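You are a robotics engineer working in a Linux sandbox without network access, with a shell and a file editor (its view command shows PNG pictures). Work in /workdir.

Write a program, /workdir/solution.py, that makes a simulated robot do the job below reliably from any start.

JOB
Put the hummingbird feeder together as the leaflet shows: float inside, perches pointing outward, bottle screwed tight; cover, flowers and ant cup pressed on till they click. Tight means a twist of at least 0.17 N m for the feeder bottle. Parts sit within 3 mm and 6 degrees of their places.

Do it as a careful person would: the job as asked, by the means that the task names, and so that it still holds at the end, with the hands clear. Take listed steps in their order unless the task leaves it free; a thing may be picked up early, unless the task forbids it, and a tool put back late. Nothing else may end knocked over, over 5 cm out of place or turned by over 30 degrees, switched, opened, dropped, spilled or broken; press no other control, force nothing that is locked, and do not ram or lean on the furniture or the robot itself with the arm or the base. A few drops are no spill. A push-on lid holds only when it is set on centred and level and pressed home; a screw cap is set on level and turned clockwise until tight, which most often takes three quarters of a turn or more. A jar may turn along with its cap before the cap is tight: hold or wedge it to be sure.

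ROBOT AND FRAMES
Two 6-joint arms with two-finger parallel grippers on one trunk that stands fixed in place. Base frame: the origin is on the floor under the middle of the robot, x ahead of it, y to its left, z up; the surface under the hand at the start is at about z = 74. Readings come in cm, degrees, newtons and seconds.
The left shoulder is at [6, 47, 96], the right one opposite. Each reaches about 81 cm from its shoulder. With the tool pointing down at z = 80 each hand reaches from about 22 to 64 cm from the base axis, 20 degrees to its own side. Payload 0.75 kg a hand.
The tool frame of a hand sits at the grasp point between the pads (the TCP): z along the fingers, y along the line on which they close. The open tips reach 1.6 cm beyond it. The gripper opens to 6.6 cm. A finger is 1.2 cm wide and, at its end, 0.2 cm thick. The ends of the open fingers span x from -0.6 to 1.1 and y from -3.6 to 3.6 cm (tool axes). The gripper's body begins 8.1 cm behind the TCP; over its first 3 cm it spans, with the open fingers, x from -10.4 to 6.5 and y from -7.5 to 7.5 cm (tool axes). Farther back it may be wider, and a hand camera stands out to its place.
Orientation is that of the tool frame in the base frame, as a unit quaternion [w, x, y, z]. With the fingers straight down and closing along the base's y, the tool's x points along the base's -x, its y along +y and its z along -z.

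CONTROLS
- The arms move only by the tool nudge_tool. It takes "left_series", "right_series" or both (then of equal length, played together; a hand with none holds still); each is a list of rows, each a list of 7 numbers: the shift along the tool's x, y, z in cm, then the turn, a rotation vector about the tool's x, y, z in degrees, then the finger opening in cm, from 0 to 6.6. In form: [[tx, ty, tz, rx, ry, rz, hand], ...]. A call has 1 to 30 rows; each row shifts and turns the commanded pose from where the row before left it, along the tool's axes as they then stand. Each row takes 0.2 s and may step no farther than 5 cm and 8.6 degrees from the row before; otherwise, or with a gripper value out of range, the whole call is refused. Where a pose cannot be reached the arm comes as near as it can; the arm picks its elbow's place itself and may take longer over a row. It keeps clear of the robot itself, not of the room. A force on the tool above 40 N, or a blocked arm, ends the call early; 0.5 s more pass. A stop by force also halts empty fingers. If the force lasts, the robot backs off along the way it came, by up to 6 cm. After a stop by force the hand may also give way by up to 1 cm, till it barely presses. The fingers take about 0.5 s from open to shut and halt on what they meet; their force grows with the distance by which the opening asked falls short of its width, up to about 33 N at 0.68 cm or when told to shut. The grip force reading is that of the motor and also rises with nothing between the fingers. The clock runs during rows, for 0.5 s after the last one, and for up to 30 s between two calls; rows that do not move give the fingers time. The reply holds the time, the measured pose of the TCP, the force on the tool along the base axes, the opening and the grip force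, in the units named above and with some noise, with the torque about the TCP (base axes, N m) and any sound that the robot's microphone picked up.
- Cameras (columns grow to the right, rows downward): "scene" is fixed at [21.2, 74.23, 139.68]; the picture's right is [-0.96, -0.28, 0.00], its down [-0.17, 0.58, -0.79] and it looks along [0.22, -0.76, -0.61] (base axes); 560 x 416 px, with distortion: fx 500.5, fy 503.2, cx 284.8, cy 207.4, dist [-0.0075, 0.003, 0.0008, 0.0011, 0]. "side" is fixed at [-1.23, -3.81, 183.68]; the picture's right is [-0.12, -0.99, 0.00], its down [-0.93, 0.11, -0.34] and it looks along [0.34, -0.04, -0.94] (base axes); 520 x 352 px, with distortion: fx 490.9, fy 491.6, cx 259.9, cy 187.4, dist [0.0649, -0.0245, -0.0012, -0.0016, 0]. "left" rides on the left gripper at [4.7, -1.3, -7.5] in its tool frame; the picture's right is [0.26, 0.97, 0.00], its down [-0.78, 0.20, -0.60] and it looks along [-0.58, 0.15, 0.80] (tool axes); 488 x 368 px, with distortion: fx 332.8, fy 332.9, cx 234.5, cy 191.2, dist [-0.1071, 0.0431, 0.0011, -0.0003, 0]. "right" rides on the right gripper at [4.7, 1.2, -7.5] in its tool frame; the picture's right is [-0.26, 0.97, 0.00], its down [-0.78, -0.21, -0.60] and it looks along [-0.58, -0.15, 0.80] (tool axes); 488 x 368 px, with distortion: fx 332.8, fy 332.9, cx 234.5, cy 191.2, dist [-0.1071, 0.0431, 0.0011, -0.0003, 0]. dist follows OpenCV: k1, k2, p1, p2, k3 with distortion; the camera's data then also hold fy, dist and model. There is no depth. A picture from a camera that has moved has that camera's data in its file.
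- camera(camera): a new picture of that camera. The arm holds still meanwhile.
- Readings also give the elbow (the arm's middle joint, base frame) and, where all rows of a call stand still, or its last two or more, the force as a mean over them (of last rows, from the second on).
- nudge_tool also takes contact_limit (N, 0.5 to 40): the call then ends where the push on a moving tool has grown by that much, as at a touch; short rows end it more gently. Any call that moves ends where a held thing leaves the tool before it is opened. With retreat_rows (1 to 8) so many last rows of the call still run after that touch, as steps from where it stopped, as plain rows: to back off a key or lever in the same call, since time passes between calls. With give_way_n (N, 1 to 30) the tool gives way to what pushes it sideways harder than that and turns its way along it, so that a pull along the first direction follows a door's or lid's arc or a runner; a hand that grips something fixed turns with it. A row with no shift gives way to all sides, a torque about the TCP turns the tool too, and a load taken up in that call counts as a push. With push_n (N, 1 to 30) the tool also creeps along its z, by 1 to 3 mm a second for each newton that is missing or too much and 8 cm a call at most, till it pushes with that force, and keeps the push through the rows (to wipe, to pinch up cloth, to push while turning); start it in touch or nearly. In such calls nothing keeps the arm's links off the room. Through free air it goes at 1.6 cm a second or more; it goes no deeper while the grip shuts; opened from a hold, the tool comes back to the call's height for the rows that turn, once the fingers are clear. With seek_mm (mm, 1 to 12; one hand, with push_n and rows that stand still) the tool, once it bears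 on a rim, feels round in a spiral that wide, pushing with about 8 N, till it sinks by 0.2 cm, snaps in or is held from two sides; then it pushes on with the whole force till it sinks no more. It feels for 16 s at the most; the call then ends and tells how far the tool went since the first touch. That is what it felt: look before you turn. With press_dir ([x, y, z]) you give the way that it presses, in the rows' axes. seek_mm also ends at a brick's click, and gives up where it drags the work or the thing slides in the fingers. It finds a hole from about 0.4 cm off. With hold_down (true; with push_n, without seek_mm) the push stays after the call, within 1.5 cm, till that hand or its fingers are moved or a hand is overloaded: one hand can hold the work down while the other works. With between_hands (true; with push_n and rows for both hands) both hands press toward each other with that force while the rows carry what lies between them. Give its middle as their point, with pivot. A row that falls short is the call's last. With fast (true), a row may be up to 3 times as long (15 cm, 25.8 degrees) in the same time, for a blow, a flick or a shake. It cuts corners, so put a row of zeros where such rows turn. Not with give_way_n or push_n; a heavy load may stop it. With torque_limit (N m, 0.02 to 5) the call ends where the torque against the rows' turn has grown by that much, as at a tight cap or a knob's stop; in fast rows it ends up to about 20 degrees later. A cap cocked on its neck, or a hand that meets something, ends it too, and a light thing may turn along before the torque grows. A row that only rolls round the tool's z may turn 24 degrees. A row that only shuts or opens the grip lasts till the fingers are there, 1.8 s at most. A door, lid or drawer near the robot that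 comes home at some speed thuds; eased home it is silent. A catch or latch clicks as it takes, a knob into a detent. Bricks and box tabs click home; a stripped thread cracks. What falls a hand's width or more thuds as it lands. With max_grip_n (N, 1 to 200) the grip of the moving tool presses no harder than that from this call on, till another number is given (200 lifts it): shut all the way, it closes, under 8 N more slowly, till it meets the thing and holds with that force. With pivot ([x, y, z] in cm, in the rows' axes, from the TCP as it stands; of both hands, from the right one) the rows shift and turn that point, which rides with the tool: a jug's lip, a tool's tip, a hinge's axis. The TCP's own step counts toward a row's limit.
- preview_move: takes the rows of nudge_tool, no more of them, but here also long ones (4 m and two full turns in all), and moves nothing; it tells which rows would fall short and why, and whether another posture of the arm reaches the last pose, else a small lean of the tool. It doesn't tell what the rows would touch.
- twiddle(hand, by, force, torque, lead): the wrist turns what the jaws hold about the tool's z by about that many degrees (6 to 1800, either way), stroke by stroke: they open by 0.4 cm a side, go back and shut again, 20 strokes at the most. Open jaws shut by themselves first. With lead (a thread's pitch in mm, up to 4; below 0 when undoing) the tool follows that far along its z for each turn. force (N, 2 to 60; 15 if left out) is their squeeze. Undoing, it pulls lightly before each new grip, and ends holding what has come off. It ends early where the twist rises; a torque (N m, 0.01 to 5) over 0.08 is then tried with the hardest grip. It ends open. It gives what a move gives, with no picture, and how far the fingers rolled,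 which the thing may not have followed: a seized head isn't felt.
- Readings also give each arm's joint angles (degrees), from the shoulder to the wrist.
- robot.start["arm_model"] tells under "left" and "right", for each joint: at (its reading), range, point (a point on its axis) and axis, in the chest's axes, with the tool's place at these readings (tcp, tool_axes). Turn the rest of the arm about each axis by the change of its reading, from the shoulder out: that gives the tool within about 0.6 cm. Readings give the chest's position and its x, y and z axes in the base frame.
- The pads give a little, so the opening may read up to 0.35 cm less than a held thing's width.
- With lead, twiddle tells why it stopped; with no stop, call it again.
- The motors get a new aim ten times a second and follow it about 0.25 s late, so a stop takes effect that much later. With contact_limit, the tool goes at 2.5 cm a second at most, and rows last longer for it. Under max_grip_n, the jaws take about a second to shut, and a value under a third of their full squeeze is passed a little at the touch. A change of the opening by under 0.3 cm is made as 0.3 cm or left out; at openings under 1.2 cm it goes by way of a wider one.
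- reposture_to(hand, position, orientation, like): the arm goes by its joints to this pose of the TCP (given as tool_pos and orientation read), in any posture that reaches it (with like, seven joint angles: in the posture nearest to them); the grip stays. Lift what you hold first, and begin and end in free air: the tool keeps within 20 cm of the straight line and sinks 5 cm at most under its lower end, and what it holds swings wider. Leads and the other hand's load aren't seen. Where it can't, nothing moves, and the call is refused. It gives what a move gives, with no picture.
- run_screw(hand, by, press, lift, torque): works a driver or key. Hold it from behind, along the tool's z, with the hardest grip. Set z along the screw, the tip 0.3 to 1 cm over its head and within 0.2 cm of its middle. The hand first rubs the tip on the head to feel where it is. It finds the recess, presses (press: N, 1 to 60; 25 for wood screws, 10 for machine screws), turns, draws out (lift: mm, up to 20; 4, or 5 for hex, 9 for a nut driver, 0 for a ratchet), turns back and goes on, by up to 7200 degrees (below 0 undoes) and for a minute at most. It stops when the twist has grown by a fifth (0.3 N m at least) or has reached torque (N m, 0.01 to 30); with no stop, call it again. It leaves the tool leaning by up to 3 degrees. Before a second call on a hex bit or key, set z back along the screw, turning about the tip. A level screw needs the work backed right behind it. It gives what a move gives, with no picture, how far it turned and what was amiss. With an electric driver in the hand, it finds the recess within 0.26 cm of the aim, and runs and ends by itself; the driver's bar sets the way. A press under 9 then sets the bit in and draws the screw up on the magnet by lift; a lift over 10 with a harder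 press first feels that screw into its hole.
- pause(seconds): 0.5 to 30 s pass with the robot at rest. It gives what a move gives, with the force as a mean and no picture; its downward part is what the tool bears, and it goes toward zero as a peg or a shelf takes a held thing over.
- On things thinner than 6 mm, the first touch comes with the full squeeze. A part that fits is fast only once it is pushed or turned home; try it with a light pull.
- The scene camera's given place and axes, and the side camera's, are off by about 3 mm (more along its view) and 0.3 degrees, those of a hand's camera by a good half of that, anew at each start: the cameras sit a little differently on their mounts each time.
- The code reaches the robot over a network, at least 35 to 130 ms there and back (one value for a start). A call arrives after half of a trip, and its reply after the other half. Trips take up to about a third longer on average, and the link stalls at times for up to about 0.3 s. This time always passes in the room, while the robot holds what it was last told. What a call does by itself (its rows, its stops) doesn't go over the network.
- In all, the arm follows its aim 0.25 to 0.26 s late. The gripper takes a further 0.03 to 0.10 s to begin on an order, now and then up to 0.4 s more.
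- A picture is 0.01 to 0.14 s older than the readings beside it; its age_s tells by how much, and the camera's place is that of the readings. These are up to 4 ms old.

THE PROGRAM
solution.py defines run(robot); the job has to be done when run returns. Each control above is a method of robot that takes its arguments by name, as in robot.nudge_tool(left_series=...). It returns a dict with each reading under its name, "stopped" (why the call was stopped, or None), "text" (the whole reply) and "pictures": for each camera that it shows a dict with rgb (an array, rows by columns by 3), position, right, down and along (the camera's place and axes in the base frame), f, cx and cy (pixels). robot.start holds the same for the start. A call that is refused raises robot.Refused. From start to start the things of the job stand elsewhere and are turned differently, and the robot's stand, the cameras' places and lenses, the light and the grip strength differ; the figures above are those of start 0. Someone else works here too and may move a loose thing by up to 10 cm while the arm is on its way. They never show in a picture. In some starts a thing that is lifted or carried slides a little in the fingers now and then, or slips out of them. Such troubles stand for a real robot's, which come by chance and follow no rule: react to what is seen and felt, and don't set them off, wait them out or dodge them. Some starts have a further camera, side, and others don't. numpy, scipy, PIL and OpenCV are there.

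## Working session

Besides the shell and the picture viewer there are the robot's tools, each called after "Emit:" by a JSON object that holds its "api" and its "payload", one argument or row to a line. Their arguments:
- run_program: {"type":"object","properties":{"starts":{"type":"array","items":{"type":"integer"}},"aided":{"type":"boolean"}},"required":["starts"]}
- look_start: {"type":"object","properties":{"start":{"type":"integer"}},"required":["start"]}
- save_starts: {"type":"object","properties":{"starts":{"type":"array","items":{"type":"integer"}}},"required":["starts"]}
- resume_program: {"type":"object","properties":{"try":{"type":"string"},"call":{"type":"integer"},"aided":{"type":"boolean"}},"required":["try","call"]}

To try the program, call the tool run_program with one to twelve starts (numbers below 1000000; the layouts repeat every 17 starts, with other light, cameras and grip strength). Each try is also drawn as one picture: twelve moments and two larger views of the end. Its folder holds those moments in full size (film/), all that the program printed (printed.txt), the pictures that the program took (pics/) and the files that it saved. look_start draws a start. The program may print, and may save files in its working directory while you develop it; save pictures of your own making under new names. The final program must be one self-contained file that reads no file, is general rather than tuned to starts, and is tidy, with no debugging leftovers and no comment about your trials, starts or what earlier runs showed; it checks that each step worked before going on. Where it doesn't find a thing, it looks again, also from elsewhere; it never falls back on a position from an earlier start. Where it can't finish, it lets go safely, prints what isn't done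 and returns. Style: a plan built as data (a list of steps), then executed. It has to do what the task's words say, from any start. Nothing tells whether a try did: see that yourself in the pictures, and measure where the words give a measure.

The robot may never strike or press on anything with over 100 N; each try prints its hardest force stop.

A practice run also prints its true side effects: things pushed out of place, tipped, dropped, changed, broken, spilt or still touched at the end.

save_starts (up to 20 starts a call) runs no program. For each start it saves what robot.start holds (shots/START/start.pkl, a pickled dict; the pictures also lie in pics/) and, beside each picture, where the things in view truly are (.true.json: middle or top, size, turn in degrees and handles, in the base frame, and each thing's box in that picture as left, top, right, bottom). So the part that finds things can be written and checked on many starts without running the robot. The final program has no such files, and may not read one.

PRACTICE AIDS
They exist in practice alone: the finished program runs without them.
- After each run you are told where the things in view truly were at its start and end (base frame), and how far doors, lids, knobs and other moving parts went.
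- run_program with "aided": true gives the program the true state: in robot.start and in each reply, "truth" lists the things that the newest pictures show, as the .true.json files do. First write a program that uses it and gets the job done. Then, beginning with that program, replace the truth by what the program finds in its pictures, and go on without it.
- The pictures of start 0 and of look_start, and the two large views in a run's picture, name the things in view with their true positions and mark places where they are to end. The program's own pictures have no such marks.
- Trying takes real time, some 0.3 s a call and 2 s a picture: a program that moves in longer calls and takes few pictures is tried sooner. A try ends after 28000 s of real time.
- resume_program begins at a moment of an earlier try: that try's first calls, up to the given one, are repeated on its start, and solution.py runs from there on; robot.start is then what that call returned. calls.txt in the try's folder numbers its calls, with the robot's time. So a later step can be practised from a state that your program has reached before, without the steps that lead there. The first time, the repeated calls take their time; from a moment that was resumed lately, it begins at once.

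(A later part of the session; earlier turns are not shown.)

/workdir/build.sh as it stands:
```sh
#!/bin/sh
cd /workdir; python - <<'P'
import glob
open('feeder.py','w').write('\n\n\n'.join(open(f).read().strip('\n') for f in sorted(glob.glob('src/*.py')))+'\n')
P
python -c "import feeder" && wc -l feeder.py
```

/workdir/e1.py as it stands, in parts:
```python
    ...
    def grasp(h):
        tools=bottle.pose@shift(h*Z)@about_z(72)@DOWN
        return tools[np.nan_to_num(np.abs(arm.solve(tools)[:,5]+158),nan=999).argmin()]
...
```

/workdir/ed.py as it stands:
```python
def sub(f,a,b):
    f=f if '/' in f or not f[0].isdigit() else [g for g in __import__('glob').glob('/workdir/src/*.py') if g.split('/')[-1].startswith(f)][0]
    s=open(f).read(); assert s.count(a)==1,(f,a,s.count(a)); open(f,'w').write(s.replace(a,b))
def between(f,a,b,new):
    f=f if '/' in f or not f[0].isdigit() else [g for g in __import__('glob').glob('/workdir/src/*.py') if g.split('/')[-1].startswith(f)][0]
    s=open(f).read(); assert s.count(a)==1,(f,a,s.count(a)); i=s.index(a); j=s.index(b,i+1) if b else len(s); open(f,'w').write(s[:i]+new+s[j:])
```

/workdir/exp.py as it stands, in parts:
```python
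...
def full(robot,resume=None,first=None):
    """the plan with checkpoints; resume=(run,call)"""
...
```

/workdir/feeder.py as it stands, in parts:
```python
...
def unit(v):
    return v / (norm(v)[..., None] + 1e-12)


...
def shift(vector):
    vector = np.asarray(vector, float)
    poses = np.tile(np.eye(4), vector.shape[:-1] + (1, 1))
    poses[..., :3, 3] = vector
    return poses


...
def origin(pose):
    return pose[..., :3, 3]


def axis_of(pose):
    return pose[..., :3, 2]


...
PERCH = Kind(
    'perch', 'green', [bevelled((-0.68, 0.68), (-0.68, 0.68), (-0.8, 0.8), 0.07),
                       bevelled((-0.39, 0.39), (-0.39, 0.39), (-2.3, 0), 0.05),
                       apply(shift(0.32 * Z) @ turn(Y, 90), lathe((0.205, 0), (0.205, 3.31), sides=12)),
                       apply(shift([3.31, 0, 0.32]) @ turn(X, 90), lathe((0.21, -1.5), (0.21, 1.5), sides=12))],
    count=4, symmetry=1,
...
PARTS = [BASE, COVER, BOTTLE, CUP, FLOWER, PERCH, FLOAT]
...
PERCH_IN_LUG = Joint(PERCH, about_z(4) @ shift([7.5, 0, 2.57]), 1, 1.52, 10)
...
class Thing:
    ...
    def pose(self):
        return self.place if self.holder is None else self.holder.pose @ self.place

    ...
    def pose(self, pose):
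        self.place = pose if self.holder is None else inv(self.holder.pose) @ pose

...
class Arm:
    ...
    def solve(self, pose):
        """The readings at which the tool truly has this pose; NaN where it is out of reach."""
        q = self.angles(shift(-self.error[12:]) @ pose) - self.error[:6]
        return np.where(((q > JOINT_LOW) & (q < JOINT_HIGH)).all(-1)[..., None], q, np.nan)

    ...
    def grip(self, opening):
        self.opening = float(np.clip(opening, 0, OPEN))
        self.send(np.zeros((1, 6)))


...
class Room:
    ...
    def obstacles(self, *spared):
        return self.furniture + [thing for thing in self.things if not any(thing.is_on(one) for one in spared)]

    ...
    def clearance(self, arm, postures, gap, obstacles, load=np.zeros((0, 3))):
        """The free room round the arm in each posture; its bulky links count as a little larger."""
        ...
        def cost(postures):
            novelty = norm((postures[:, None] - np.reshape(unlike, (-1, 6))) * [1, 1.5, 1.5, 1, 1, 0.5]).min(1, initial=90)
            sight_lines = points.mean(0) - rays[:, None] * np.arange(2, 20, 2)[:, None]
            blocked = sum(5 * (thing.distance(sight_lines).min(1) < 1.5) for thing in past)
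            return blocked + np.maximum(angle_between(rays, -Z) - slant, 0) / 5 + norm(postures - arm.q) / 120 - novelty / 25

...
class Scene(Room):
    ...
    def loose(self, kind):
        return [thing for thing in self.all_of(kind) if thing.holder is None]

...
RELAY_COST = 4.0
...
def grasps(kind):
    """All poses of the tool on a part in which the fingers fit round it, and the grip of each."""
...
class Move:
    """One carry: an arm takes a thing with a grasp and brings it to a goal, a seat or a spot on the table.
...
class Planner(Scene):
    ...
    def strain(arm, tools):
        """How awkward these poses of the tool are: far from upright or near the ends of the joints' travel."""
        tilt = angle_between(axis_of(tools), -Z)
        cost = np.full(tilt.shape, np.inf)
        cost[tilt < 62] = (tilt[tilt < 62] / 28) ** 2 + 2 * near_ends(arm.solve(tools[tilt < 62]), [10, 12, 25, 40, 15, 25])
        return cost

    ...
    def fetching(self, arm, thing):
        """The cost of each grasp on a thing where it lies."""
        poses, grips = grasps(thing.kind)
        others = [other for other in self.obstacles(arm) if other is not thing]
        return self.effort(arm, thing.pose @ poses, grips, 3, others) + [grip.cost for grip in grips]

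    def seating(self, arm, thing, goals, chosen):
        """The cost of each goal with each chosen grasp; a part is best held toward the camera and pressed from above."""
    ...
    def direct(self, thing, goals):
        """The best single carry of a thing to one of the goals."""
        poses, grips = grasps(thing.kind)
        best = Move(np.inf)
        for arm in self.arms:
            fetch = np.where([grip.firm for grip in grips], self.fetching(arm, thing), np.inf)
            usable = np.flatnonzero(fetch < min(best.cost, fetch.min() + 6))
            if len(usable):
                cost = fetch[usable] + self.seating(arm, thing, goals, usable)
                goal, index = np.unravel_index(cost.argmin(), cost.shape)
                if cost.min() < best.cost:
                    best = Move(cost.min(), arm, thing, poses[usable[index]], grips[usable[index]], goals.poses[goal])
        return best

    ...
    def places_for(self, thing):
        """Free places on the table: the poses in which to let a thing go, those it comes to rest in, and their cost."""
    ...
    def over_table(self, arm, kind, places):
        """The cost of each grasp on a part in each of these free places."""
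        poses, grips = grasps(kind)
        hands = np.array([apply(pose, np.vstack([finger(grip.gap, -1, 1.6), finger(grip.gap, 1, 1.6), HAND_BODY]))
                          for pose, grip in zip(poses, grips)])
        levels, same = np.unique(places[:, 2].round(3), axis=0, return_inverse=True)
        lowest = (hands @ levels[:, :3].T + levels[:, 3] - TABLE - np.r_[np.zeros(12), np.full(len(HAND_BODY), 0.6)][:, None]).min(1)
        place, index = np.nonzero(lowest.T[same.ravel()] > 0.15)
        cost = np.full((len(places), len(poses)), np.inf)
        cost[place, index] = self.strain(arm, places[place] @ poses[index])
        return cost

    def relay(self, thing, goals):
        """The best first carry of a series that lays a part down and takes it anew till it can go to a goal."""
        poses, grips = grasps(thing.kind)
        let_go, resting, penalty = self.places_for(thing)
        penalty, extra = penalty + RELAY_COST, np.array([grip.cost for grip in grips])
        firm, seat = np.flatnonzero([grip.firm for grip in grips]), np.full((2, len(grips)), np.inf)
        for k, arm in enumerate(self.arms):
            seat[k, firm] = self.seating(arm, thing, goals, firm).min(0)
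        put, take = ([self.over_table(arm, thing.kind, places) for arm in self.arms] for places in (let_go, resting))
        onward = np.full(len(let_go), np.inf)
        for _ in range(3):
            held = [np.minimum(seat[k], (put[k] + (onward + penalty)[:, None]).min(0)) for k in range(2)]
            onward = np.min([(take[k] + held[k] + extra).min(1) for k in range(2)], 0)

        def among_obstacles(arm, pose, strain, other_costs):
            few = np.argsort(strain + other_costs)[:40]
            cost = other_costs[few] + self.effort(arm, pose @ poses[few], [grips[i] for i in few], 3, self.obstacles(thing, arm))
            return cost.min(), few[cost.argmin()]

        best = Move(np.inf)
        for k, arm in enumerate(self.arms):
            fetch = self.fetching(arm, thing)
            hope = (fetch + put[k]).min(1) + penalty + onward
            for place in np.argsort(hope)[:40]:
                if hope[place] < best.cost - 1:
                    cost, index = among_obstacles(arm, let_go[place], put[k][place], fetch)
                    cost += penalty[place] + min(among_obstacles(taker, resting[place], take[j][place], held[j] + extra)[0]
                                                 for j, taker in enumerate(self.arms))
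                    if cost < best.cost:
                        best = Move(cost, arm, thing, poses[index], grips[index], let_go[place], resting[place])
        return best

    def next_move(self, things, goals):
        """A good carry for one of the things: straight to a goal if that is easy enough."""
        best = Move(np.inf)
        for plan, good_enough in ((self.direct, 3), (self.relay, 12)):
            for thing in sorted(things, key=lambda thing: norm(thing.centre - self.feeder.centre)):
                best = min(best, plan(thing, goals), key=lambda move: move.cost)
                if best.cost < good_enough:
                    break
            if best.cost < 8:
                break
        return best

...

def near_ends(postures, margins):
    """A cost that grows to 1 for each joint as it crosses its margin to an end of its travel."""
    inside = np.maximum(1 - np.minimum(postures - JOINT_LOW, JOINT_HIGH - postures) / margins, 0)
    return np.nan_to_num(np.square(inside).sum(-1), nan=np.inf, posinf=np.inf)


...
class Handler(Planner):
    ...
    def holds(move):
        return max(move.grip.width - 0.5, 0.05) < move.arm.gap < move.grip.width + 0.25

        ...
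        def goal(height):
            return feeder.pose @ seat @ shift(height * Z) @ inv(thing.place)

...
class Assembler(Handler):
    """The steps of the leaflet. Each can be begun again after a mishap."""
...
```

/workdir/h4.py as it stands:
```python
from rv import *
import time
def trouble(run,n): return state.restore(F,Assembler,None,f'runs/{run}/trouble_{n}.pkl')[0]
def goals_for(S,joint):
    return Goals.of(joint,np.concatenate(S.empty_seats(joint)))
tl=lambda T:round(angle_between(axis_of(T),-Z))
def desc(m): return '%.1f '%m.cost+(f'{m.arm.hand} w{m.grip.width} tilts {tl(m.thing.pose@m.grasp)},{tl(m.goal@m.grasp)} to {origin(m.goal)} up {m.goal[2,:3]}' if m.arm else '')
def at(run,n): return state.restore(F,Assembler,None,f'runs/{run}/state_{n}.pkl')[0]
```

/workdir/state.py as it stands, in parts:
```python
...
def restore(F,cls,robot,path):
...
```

```bash
cd /workdir && cat > j5.py <<'P'
from mix import *
S,_=state.restore(F,Assembler,None,'scratch/mix_10.pkl')
g=goals_for(S,BOTTLE_IN_NECK); m=S.next_move(S.loose(BOTTLE),g); print(desc(m)); arm=m.arm; arm.gap=m.grip.gap
T=m.thing.pose@m.grasp@shift(-HOVER*Z); q=arm.solve(T); print(q,origin(T),axis_of(T), m.thing.pose[:3,2])
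def cl(q): return [(o.kind.name,round(float(S.clearance(arm,q[None],arm.gap,[o])[0]),1)) for o in S.obstacles(arm) if S.clearance(arm,q[None],arm.gap,[o])[0]<4]
print(cl(q))
inward=unit((arm.shoulder-origin(T))*[1,1,0])
for rise in (0,3,8,17):
    for back in (0,3,8,16):
        p=arm.solve(shift(rise*Z+back*inward)@T); print(rise,back,p.round(), cl(p) if np.isfinite(p[0]) else '')
print([ (a.q) for a in S.arms])
for s in np.linspace(0,1,8): print(s,cl(arm.rest*(1-s)+s*q))
P
python j5.py
```

```text
6.9 right w5.2 tilts 45,45 to [38.99  6.   77.95] up [0. 0. 1.]
[-3.75 49.29 74.05 49.23 67.73 60.45] [ 57.99 -36.49  80.4 ] [ 0.02  0.71 -0.71] [-0.03 -1.    0.  ]
[('ledge', 2.0), ('neighbour', 1.6), ('bottle', 2.3)]
0 0 [-4. 49. 74. 49. 68. 60.] [('ledge', 2.0), ('neighbour', 1.6), ('bottle', 2.3)]
0 3 [-5. 45. 84. 51. 65. 56.] [('neighbour', 1.0), ('bottle', 1.9)]
0 8 [-7. 38. 98. 52. 62. 48.] [('neighbour', 0.0)]
0 16 [-10.  29. 117.  55.  58.  37.] [('neighbour', -1.6)]
3 0 [-4. 46. 74. 48. 70. 63.] [('ledge', 2.0), ('neighbour', 1.6)]
3 3 [-5. 41. 84. 49. 67. 59.] [('ledge', 3.7), ('neighbour', 1.0), ('bottle', 4.0)]
3 8 [-7. 34. 98. 51. 64. 52.] [('neighbour', 0.0)]
3 16 [-10.  24. 117.  53.  60.  42.] [('neighbour', -1.6)]
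8 0 [-4. 41. 73. 47. 74. 68.] [('ledge', -1.3), ('neighbour', 1.6)]
8 3 [-5. 36. 83. 48. 72. 64.] [('ledge', 1.6), ('neighbour', 1.0)]
8 8 [-7. 28. 97. 49. 69. 58.] [('neighbour', 0.0)]
8 16 [-10.  17. 116.  49.  66.  49.] [('neighbour', -1.6)]
17 0 [-4. 35. 65. 45. 83. 78.] [('ledge', -1.4)]
17 3 [-5. 29. 76. 45. 81. 74.] [('ledge', 1.6)]
17 8 [-7. 20. 90. 46. 78. 68.] []
17 16 [-10.   7. 109.  46.  77.  61.] [('neighbour', 3.8)]
[array([ 19.13, -19.83, 118.1 ,  -1.32,  81.61,  19.34]), array([-18.16, -19.55, 117.75,  -0.08,  80.88, -21.65])]
0.0 []
0.14285714285714285 []
0.2857142857142857 []
0.42857142857142855 []
0.5714285714285714 [('neighbour', 3.7)]
0.7142857142857142 [('ledge', 3.0), ('neighbour', -0.7)]
0.8571428571428571 [('ledge', 1.5), ('neighbour', -1.3)]
1.0 [('ledge', 2.0), ('neighbour', 1.6), ('bottle', 2.3)]
```

```bash
cd /workdir && cp -r src scratch/src_036 && python - <<'P'
from ed import *
between('70','    def relay(self, thing, goals):','    def next_move(self, things, goals):','''    def relay(self, thing, goals):
        """The best first carry of a series that lays a part down and takes it anew till it can go to a goal.

        Series are first weighed as on a bare table; the best is checked against the obstacles, till one holds.
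        """
        poses, grips = grasps(thing.kind)
        *places, penalty = self.places_for(thing)
        firm, seat = np.flatnonzero([grip.firm for grip in grips]), np.full((2, len(grips)), np.inf)
        for k, arm in enumerate(self.arms):
            seat[k, firm] = self.seating(arm, thing, goals, firm).min(0)
        fetch, extra = np.array([self.fetching(arm, thing) for arm in self.arms]), [grip.cost for grip in grips]
        put, take = costs = np.float32([[self.over_table(arm, thing.kind, each) for arm in self.arms] for each in places])
        checked = set()
        while True:
            held = seat
            for _ in range(3):
                onward = penalty + RELAY_COST + (take + (held + extra)[:, None]).min((0, 2))
                held = np.minimum(seat, (put + onward[:, None]).min(1))
            total = fetch[:, None] + put + onward[:, None]
            if np.isinf(total.min()):
                return Move(np.inf)
            k, place, index = least(total)
            best = Move(total.min(), self.arms[k], thing, poses[index], grips[index], places[0][place], places[1][place])
            series = set()
            for _ in range(3):
                taker, index = least(take[:, place] + held + extra)
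                series |= {(0, k, place), (1, taker, place)}
                if seat[taker, index] <= held[taker, index]:
                    break
                k, place = taker, (put[taker, :, index] + onward).argmin()
            if series <= checked:
                return best
            for stage, k, place in series - checked:
                row, arm = costs[stage, k, place], self.arms[k]
                few = np.flatnonzero(np.isfinite(row))
                row[few] = self.effort(arm, places[stage][place] @ poses[few], [grips[i] for i in few], 3, self.obstacles(thing, arm))
            checked |= series

''')
sub('70','''        cost[place, index] = self.strain(arm, places[place] @ poses[index])
''','''        cost[place, index] = self.strain(arm, places[place] @ poses[index]) + 1.5
''')
sub('70','''        """The cost of each grasp on a part in each of these free places."""''','''        """The likely cost of each grasp on a part in each of these free places."""''')
sub('70','''                goal, index = np.unravel_index(cost.argmin(), cost.shape)
''','''                goal, index = least(cost)
''')
sub('70','''def near_ends(postures, margins):''','''def least(costs):
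    """The indices of the least entry."""
    return np.unravel_index(costs.argmin(), costs.shape)


def near_ends(postures, margins):''')
P
./build.sh; cat > j6.py <<'P'
from mix import *
for k in PARTS[1:]: print(k.name,len(grasps(k)[0]),len(k.drops))
S,_=state.restore(F,Assembler,None,'scratch/mix_48.pkl')
g=goals_for(S,PERCH_IN_LUG)
n=[0]; oe=Assembler.effort
def effort(*a): n[0]+=1; return oe(*a)
Assembler.effort=effort
for th in S.loose(PERCH):
    t0=time.time(); n[0]=0; print(th.centre,'relay',desc(S.relay(th,g)),n,time.time()-t0)
P
python j6.py
```

```text
2140 feeder.py
cover 552 1
bottle 3144 1
ant cup 1152 4
flower 1200 4
perch 480 9
float 1728 6
[47.41 -9.39 74.56] relay 16.0 right w1.3 tilts 12,10 to [41.36 -9.35 76.92] up [-0.87  0.    0.5 ] [54] 4.232264280319214
[ 55.3  -28.24  74.56] relay 10.7 right w1.3 tilts 8,8 to [ 39.75 -11.96  76.03] up [-0.61  0.    0.79] [6] 0.7752420902252197
[ 62.89 -24.53  74.56] relay 16.4 right w0.4 tilts 15,15 to [ 39.75 -11.96  76.03] up [-0.61  0.    0.79] [6] 0.7206664085388184
```

```bash
cd /workdir && (python dry.py 033_start45 030_start31 030_start34 030_start35 030_start36 030_start37 030_start39 030_start41 030_start42 > scratch/dry_c.txt 2>&1 &) ; python mix.py 48 49; python dry.py 030_start46 033_start32 033_start33 033_start38 033_start40 033_start43 033_start44 033_start47; cat scratch/dry_c.txt
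```

```text
48 base 37,18 floL15/15 covL7/7 [-7 L 15/15 ->31,12] floL0/0 floL7/7 floL7/7 floL7/7 perR38/0 perR7/15> perL32/10> perL28/10 perR23/23> perL32/10> perL28/10 perR15/15> perR8/8> perL32/10> perL28/10 botR23/22 screw43 antR7/7> antL30/30> antL0/0 84s
030_start46 base 50,1 floL22/22 covL22/22 [-24 L 22/23 ->39,8] floL7/8 floL7/7 floL7/7 floL7/8 perL23/15 perR2/2> perL28/10 perR2/2> perL28/10 perR52/30> perL28/10 botR40/52 screw51 antR21/30> antL23/23> antL0/0 46s
033_start32 base 40,10 floL0/0 covL7/7 floL7/7 floL8/7 floL0/0 floL7/7 [-8 R 30/30 ->47,-35] perR33/5 perR12/12> perR28/10 perL2/2> perR28/10 perR17/17> perL43/44> perR23/15 botL0/0> botR45/45 screw43 antR0/0 62s
033_start33 base 30,14 floL7/7 covL7/7 floL0/0 floL0/0 floL7/7 floL8/7 [-56 R 23/22 ->48,-37] perR33/5 perR28/10 perR12/12> perR28/10 perL43/44> perR23/15 botR0/0> botR45/45 screw43 antR0/0 43s
033_start38 base 44,-4 floL22/22 covL15/15 [-13 R 15/15 ->38,3] floL7/7 floL8/8 floL7/7 floL7/8 [-39 L 8/8 ->37,-3] perR18/20 perR33/5 perL2/2> perR28/10 perR3/25> perL28/10 botR22/23 screw54 antR0/0 56s
033_start40 base 36,-3 floL7/7 covL7/7 floL7/7 floL23/22 floL7/7 floL7/7 perR23/15 perR2/2> perR28/10 perR12/12> perR28/10 perR7/7> perR28/10 botR37/52 screw54 antR15/15> antR0/0 39s
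033_start43 base 40,20 floL0/0 covL0/0 floL0/0 floL7/7 floL7/7 floL30/30 perL28/10 perL38/0 perR38/42> perL23/15 perR30/38> perR40/36> perL33/5 botL22/22 screw43 antR7/7> antL0/0 47s
033_start44 base 44,-4 floL22/23 covL15/15 [-12 R 15/15 ->41,-7] floR23/22 floL15/15 floL30/30 floL38/38 perR28/10 perR23/15 perR38/0 perR12/12> perR28/10 botR45/45 screw53 antR38/21> antR0/0 27s
033_start47 base 30,1 floL0/0 covL7/7 floL7/7 floL0/0 floL7/7 floL38/45> floL45/23 [-28 L 0/0 ->30,7] perR38/0 perR33/5 perR2/2> perL28/10 perR15/15> perL28/10 botR7/8> botR38/53 screw47 antR12/12> antR51/45> antR8/8 54s
033_start45 base 39,2 floL0/0 covL7/7 floL0/0 floL0/0 floL0/0 floL7/7 [-7 L 0/0 ->32,3] perR28/10 perR28/10 perR23/15 botR53/38> perR38/10> perR23/15 botR45/45 screw52 antR7/7 55s
030_start31 base 38,4 floL0/0 covL0/0 floL7/7 floL7/7 floL0/0 floL7/7 perR28/10 perR33/5 perR2/2> perL23/15 perR2/20> perL23/15 botR22/22 screw53 antR15/15 33s
030_start34 base 46,-6 floR45/33> floR7/8 covL30/30 [-9 L 30/30 ->40,23] floL7/7 floL7/8 floL8/8 floL7/8 [-23 L 30/30 ->44,-8] perR23/15 perR28/10 perR18/20 perL48/10 botR22/23 screw55 antR0/0 43s
030_start35 base 44,11 floL0/0 covL7/7 floL7/7 floL7/7 floL7/7 floL7/7 [-17 L 0/0 ->32,7] perL23/15 perR33/5 perL8/8> perL28/10 perR12/12> perL28/10 botR45/45 screw48 antR15/15 44s
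030_start36 base 39,5 floL0/0 covL7/7 [-11 R 15/15 ->32,-0] floL7/8 floL7/8 floL7/8 floL7/8 perR23/15 perR2/2> perR23/15 perR2/2> perR28/10 perR7/7> perR28/10 botR45/45 screw53 antR0/0 39s
030_start37 base 28,12 floL7/7 covL7/7 floL0/0 floL7/7 floL7/7 floL0/0 [-42 L 0/0 ->32,10] perR33/5 perR3/25> perL23/15 perR8/30> perL28/10 perR26/26> perL23/15 botR22/22 screw46 antR15/15 50s
030_start39 base 53,8 floL15/15 covL15/15 [-18 L 15/15 ->54,55] floL7/8 floL7/8 floL8/8 floL7/7 perL23/15 perR2/2> perL28/10 perR2/2> perL28/10 perR38/42> perL28/10 botR45/45> botL38/53 screw49 antR0/0> antL0/0 56s
030_start41 base 46,9 floL0/0 covL0/0 floL7/7 floL7/7 floL7/8 floL7/8 [-13 R 38/37 ->54,-44] perR28/10 perR28/10 perL2/2> perR23/15 perL35/30> perR28/10 botR38/53 screw48 antR0/0 37s
030_start42 base 41,2 floL0/0 covL7/7 [-13 R 15/15 ->35,2] floL7/8 floL7/7 floL8/8 floL37/45> floL45/23 perR28/10 perR33/5 perL15/15> perL28/10 perR30/38> perR40/36> perR23/15 botR45/45 screw54 antR8/7 37s
```

```bash
cd /workdir; grep -c "held thing left" runs/0{2,3}*/log.txt runs/034*/printed.txt 2>/dev/null | grep -v ":0"
```

```text
runs/020_start1/log.txt:2
runs/030_start36/log.txt:2
runs/033_start40/log.txt:2
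runs/035_start124/log.txt:2
runs/035_start127/log.txt:2
runs/034_start106/printed.txt:2
runs/034_start113/printed.txt:1
runs/034_start116/printed.txt:1
```

```bash
cd /workdir && cat solution.py; cat src/10_parts.py
```

```text
import sys; sys.path.insert(0,'/workdir')
from exp import *
def run(robot): full(robot)
# ---------------------------------------------------------------- the parts

@dataclass(eq=False)
class Grip:
    """A place to pinch a part: the fingers close through `centre` along one of the `axes`.

    Their tips reach `depth` past it, from any side in steps of `step` degrees.
    A grip that is not `firm` serves to carry a part, but not to push it into its seat.
    """
    centre: tuple
    axes: list
    width: float
    depth: float
    cost: float = 0.0
    step: float = 7.5
    firm: bool = True

    @property
    def gap(self):
        return min(self.width + (1.3 if self.firm else 0.9), OPEN)


@dataclass(eq=False)
class Kind:
    """What a kind of thing looks like, how it can lie and how it can be held.

    `rests` are the turns in which it lies on a table, the usual one first; `topples` pairs further
    turns in which it may be let go with those in which it then comes to rest.
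    """
    name: str
    colour: str
    solids: list
    count: int = 1
    symmetry: int = 0
    patches: dict = field(default_factory=dict)
    rests: list = field(default_factory=lambda: [np.eye(4)])
    topples: list = field(default_factory=list)
    grips: list = field(default_factory=list)
    bulk: list = None

    def __post_init__(self):
        self.looks = Shape(self.solids)
        self.bulk = Shape(self.bulk or self.solids)
        steady = [rest for rest in self.rests if apply(rest, self.bulk.points)[:, 2].max() < 8]
        self.drops = [(rest, rest) for rest in steady] + self.topples


ANY_WAY = list(about_z(24)[:12, :3, 1])
LUGS = around(box((5.7, 8.4), (-0.89, 0.89), (0, 1.8)), 4)

BASE = Kind(
    'base', 'red', [lathe((5.96, 0), (5.99, 2.6), sides=64)] + LUGS, symmetry=4,
    patches={'dark': around(box((7.07, 7.94), (-0.435, 0.435), [1.8]), 4)},
    bulk=[lathe((5.9, 0), (5.9, 0.3)), lathe((0.2, 0), (0.2, 2.6))] + LUGS
    + around(box((5.6, 5.98), (-1.15, 1.15), (0, 2.6)), 16))

FLOAT_ASLANT = turn(Y, 132.8)
FLOAT = Kind(
    'float', 'white', [lathe((1.9, 0), (2.1, 0.2), (2.1, 0.33)), lathe((0.74, 0.3), (0.74, 1.8))],
    patches={'dark': [lathe((0.4, 1.76), sides=24)]},
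    rests=[np.eye(4), FLOAT_ASLANT, turn(Y, 180)],
    topples=[(turn(Y, 35), np.eye(4)), (turn(Y, 60), np.eye(4)), (turn(Y, 110), FLOAT_ASLANT)],
    grips=[Grip((0, 0, 1.3), ANY_WAY, 1.45, 0.55), Grip((0, 0, 0.25), ANY_WAY, 4.2, 0.55, cost=2, firm=False)])

COVER = Kind(
    'cover', 'red', [lathe((6.2, 0.75), (6.2, 1.07), sides=64), lathe((1.95, 0.7), (1.95, 3.0)),
                     lathe((5.55, 0), (5.55, 0.7), sides=64)], symmetry=4,
    patches={'dark': around(lathe((0.414, 1.07), sides=24) + 4.3 * X, 4)},
    grips=[Grip((0, 0, 2.3), ANY_WAY, 3.9, 0.7)])

FLOWER_DOWN = turn(Y, 68) @ turn(Z, 36)
FLOWER = Kind(
    'flower', 'yellow', [lathe((0.72, 0.92), (0.72, 2.4), sides=16), lathe((0.34, 0), (0.39, 0.1), (0.39, 1), sides=16)]
    + around(lathe((0.58, 2.12), (0.58, 2.47), sides=16) + 0.725 * X, 5), count=4, symmetry=5,
    patches={'dark': [lathe((0.19, 2.5), sides=16)]},
    rests=[np.eye(4), FLOWER_DOWN, turn(Y, 180)],
    topples=[(turn(Y, 30) @ FLOWER_DOWN, FLOWER_DOWN)],
    grips=[Grip((0, 0, 2.3), list(about_z(10)[:5, :3, 0]), 2.48, 0.6),
           Grip((0, 0, 2.3), list(about_z(10)[:5, :3, 1]), 2.54, 0.6, cost=0.5),
           Grip((0, 0, 1.35), list(about_z(10)[:5, :3, 1]), 1.42, 0.35, cost=2, firm=False)])

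NOSE_DOWN, NOSE_UP, ON_SIDE = turn(Y, 37.8), turn(Y, -90), turn(Y, -17) @ turn(X, [90, -90])
PERCH = Kind(
    'perch', 'green', [bevelled((-0.68, 0.68), (-0.68, 0.68), (-0.8, 0.8), 0.07),
                       bevelled((-0.39, 0.39), (-0.39, 0.39), (-2.3, 0), 0.05),
                       apply(shift(0.32 * Z) @ turn(Y, 90), lathe((0.205, 0), (0.205, 3.31), sides=12)),
                       apply(shift([3.31, 0, 0.32]) @ turn(X, 90), lathe((0.21, -1.5), (0.21, 1.5), sides=12))],
    count=4, symmetry=1,
    rests=[NOSE_DOWN, turn(X, 180), NOSE_UP, *ON_SIDE],
    topples=[(turn(Y, pitch), NOSE_DOWN) for pitch in (10, -14, 60)] + [(turn(Y, -112), NOSE_UP)],
    grips=[Grip((0, 0, 0), [Y], 1.3, 0.5, step=5),
           Grip((0, 0, 0), [Y], 1.3, 0.1, cost=1, step=10, firm=False),
           Grip((0, 0, -1.65), [X, Y], 0.75, 0.25, cost=2, step=10, firm=False),
           Grip((1.9, 0, 0.32), list(turn(X, np.arange(0, 180, 15))[:, :3, 1]), 0.4, 0.4, cost=3.5, step=15, firm=False)])

BOTTLE = Kind(
    'bottle', 'pink', [lathe((1.15, 2.1), (2.28, 3.34), (2.58, 3.95), (2.58, 10.8), (2.25, 11.34), (1.47, 11.7))],
    patches={'red': [lathe((1.57, 11.58), (1.57, 11.68)), lathe((0.48, 11.7), (0.48, 12.68), sides=16)],
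             'white': [lathe((1.24, 0), (1.24, 2.1))]},
    bulk=[lathe((1.4, 2.25), (2.6, 3.6), (2.6, 11.2), (1.55, 11.8)), lathe((1.27, 0), (1.27, 2.3)),
          lathe((0.46, 11.7), (0.46, 12.7))],
    rests=[np.eye(4), turn(Y, 90)],
    grips=[Grip((0, 0, height), ANY_WAY, 5.2, 0.9) for height in (7.0, 8.5, 10.0)])

CUP = Kind(
    'ant cup', 'red', [lathe((2.3, 0), (2.3, 1.86))],
    bulk=[lathe((2.3, 0), (2.3, 1.86)), lathe((0.9, 0), (0.9, 2.4), (0.6, 3.2), (0.1, 3.7))],
    rests=[np.eye(4), turn(Y, 141), turn(Y, 90)],
    topples=[(turn(Y, 45), np.eye(4))],
    grips=[Grip((0, 0, 1.1), ANY_WAY, 4.6, 0.6)])


def covered_base(seat):
    """The base with the cover pressed on in this pose, as one kind of thing."""
    def seated(solids):
        return [apply(seat, solid) for solid in solids]

    return Kind('feeder', 'red', BASE.solids + seated(COVER.solids[:2]), symmetry=4,
                patches={'dark': BASE.patches['dark'] + seated(COVER.patches['dark'] + [lathe((1.35, 3.0))])},
                grips=[Grip(apply(seat, np.array(grip.centre))[0], grip.axes, grip.width, grip.depth) for grip in COVER.grips])


PARTS = [BASE, COVER, BOTTLE, CUP, FLOWER, PERCH, FLOAT]

BLOCKS = [Kind('block', 'tan', [box((-length / 2, length / 2), (-width / 2, width / 2), (0, height))], symmetry=2)
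          for length, width, height in ((20, 7, 1.8), (16, 4, 1.6), (7, 7, 1.8))]


@dataclass(eq=False)
class Joint:
    """How a kind of part is put on.

    It may sit in any of the `seats`, which are given on the base or on the cover, in any of `spins` turns;
    it goes `depth` deep and is pressed with `force` newtons at the most.
    """
    kind: Kind
    seats: np.ndarray
    spins: int
    depth: float
    force: float
    clicks: bool = False
    on_cover: bool = False

    def has_entered(self, height):
        return height < max(self.depth - 0.4, 0.6 * self.depth)


FLOAT_ON_PIN = Joint(FLOAT, shift([0.4 * Z]), 24, 2.2, 0)
COVER_ON_BASE = Joint(COVER, shift([2.02 * Z]), 4, 0.65, 32, clicks=True)
FLOWER_IN_COVER = Joint(FLOWER, about_z(4) @ shift([4.3, 0, 0.15]), 20, 0.92, 27, clicks=True, on_cover=True)
PERCH_IN_LUG = Joint(PERCH, about_z(4) @ shift([7.5, 0, 2.57]), 1, 1.52, 10)
BOTTLE_IN_NECK = Joint(BOTTLE, shift([3.95 * Z]), 24, 1.07, 5)
CUP_ON_STUD = Joint(CUP, shift([14.86 * Z]), 24, 1.0, 32, clicks=True)


class Thing:
    """A thing in the room. Its place is kept relative to what holds it: a hand, a part, or nothing."""

    def __init__(self, kind, pose):
        self.kind, self.holder, self.place, self.lost = kind, None, pose, False

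    @property
    def pose(self):
        return self.place if self.holder is None else self.holder.pose @ self.place

    @pose.setter
    def pose(self, pose):
        self.place = pose if self.holder is None else inv(self.holder.pose) @ pose

    @property
    def centre(self):
        return apply(self.pose, self.kind.looks.centre)[0]

    @property
    def lies_oddly(self):
        return self.kind is not BOTTLE and angle_between(self.pose[2, :3], self.kind.rests[0][2, :3]) > 15

    def give_to(self, holder):
        pose, self.holder = self.pose, holder
        self.pose = pose

    def is_on(self, other):
        return self is other or self.holder is other or isinstance(self.holder, Thing) and self.holder.is_on(other)

    def distance(self, points):
        return self.kind.bulk.distance(apply(inv(self.pose), points))


def fixture(name, xs, ys, zs, pose=np.eye(4)):
    return Thing(Kind(name, None, [box(xs, ys, zs)]), pose)
```

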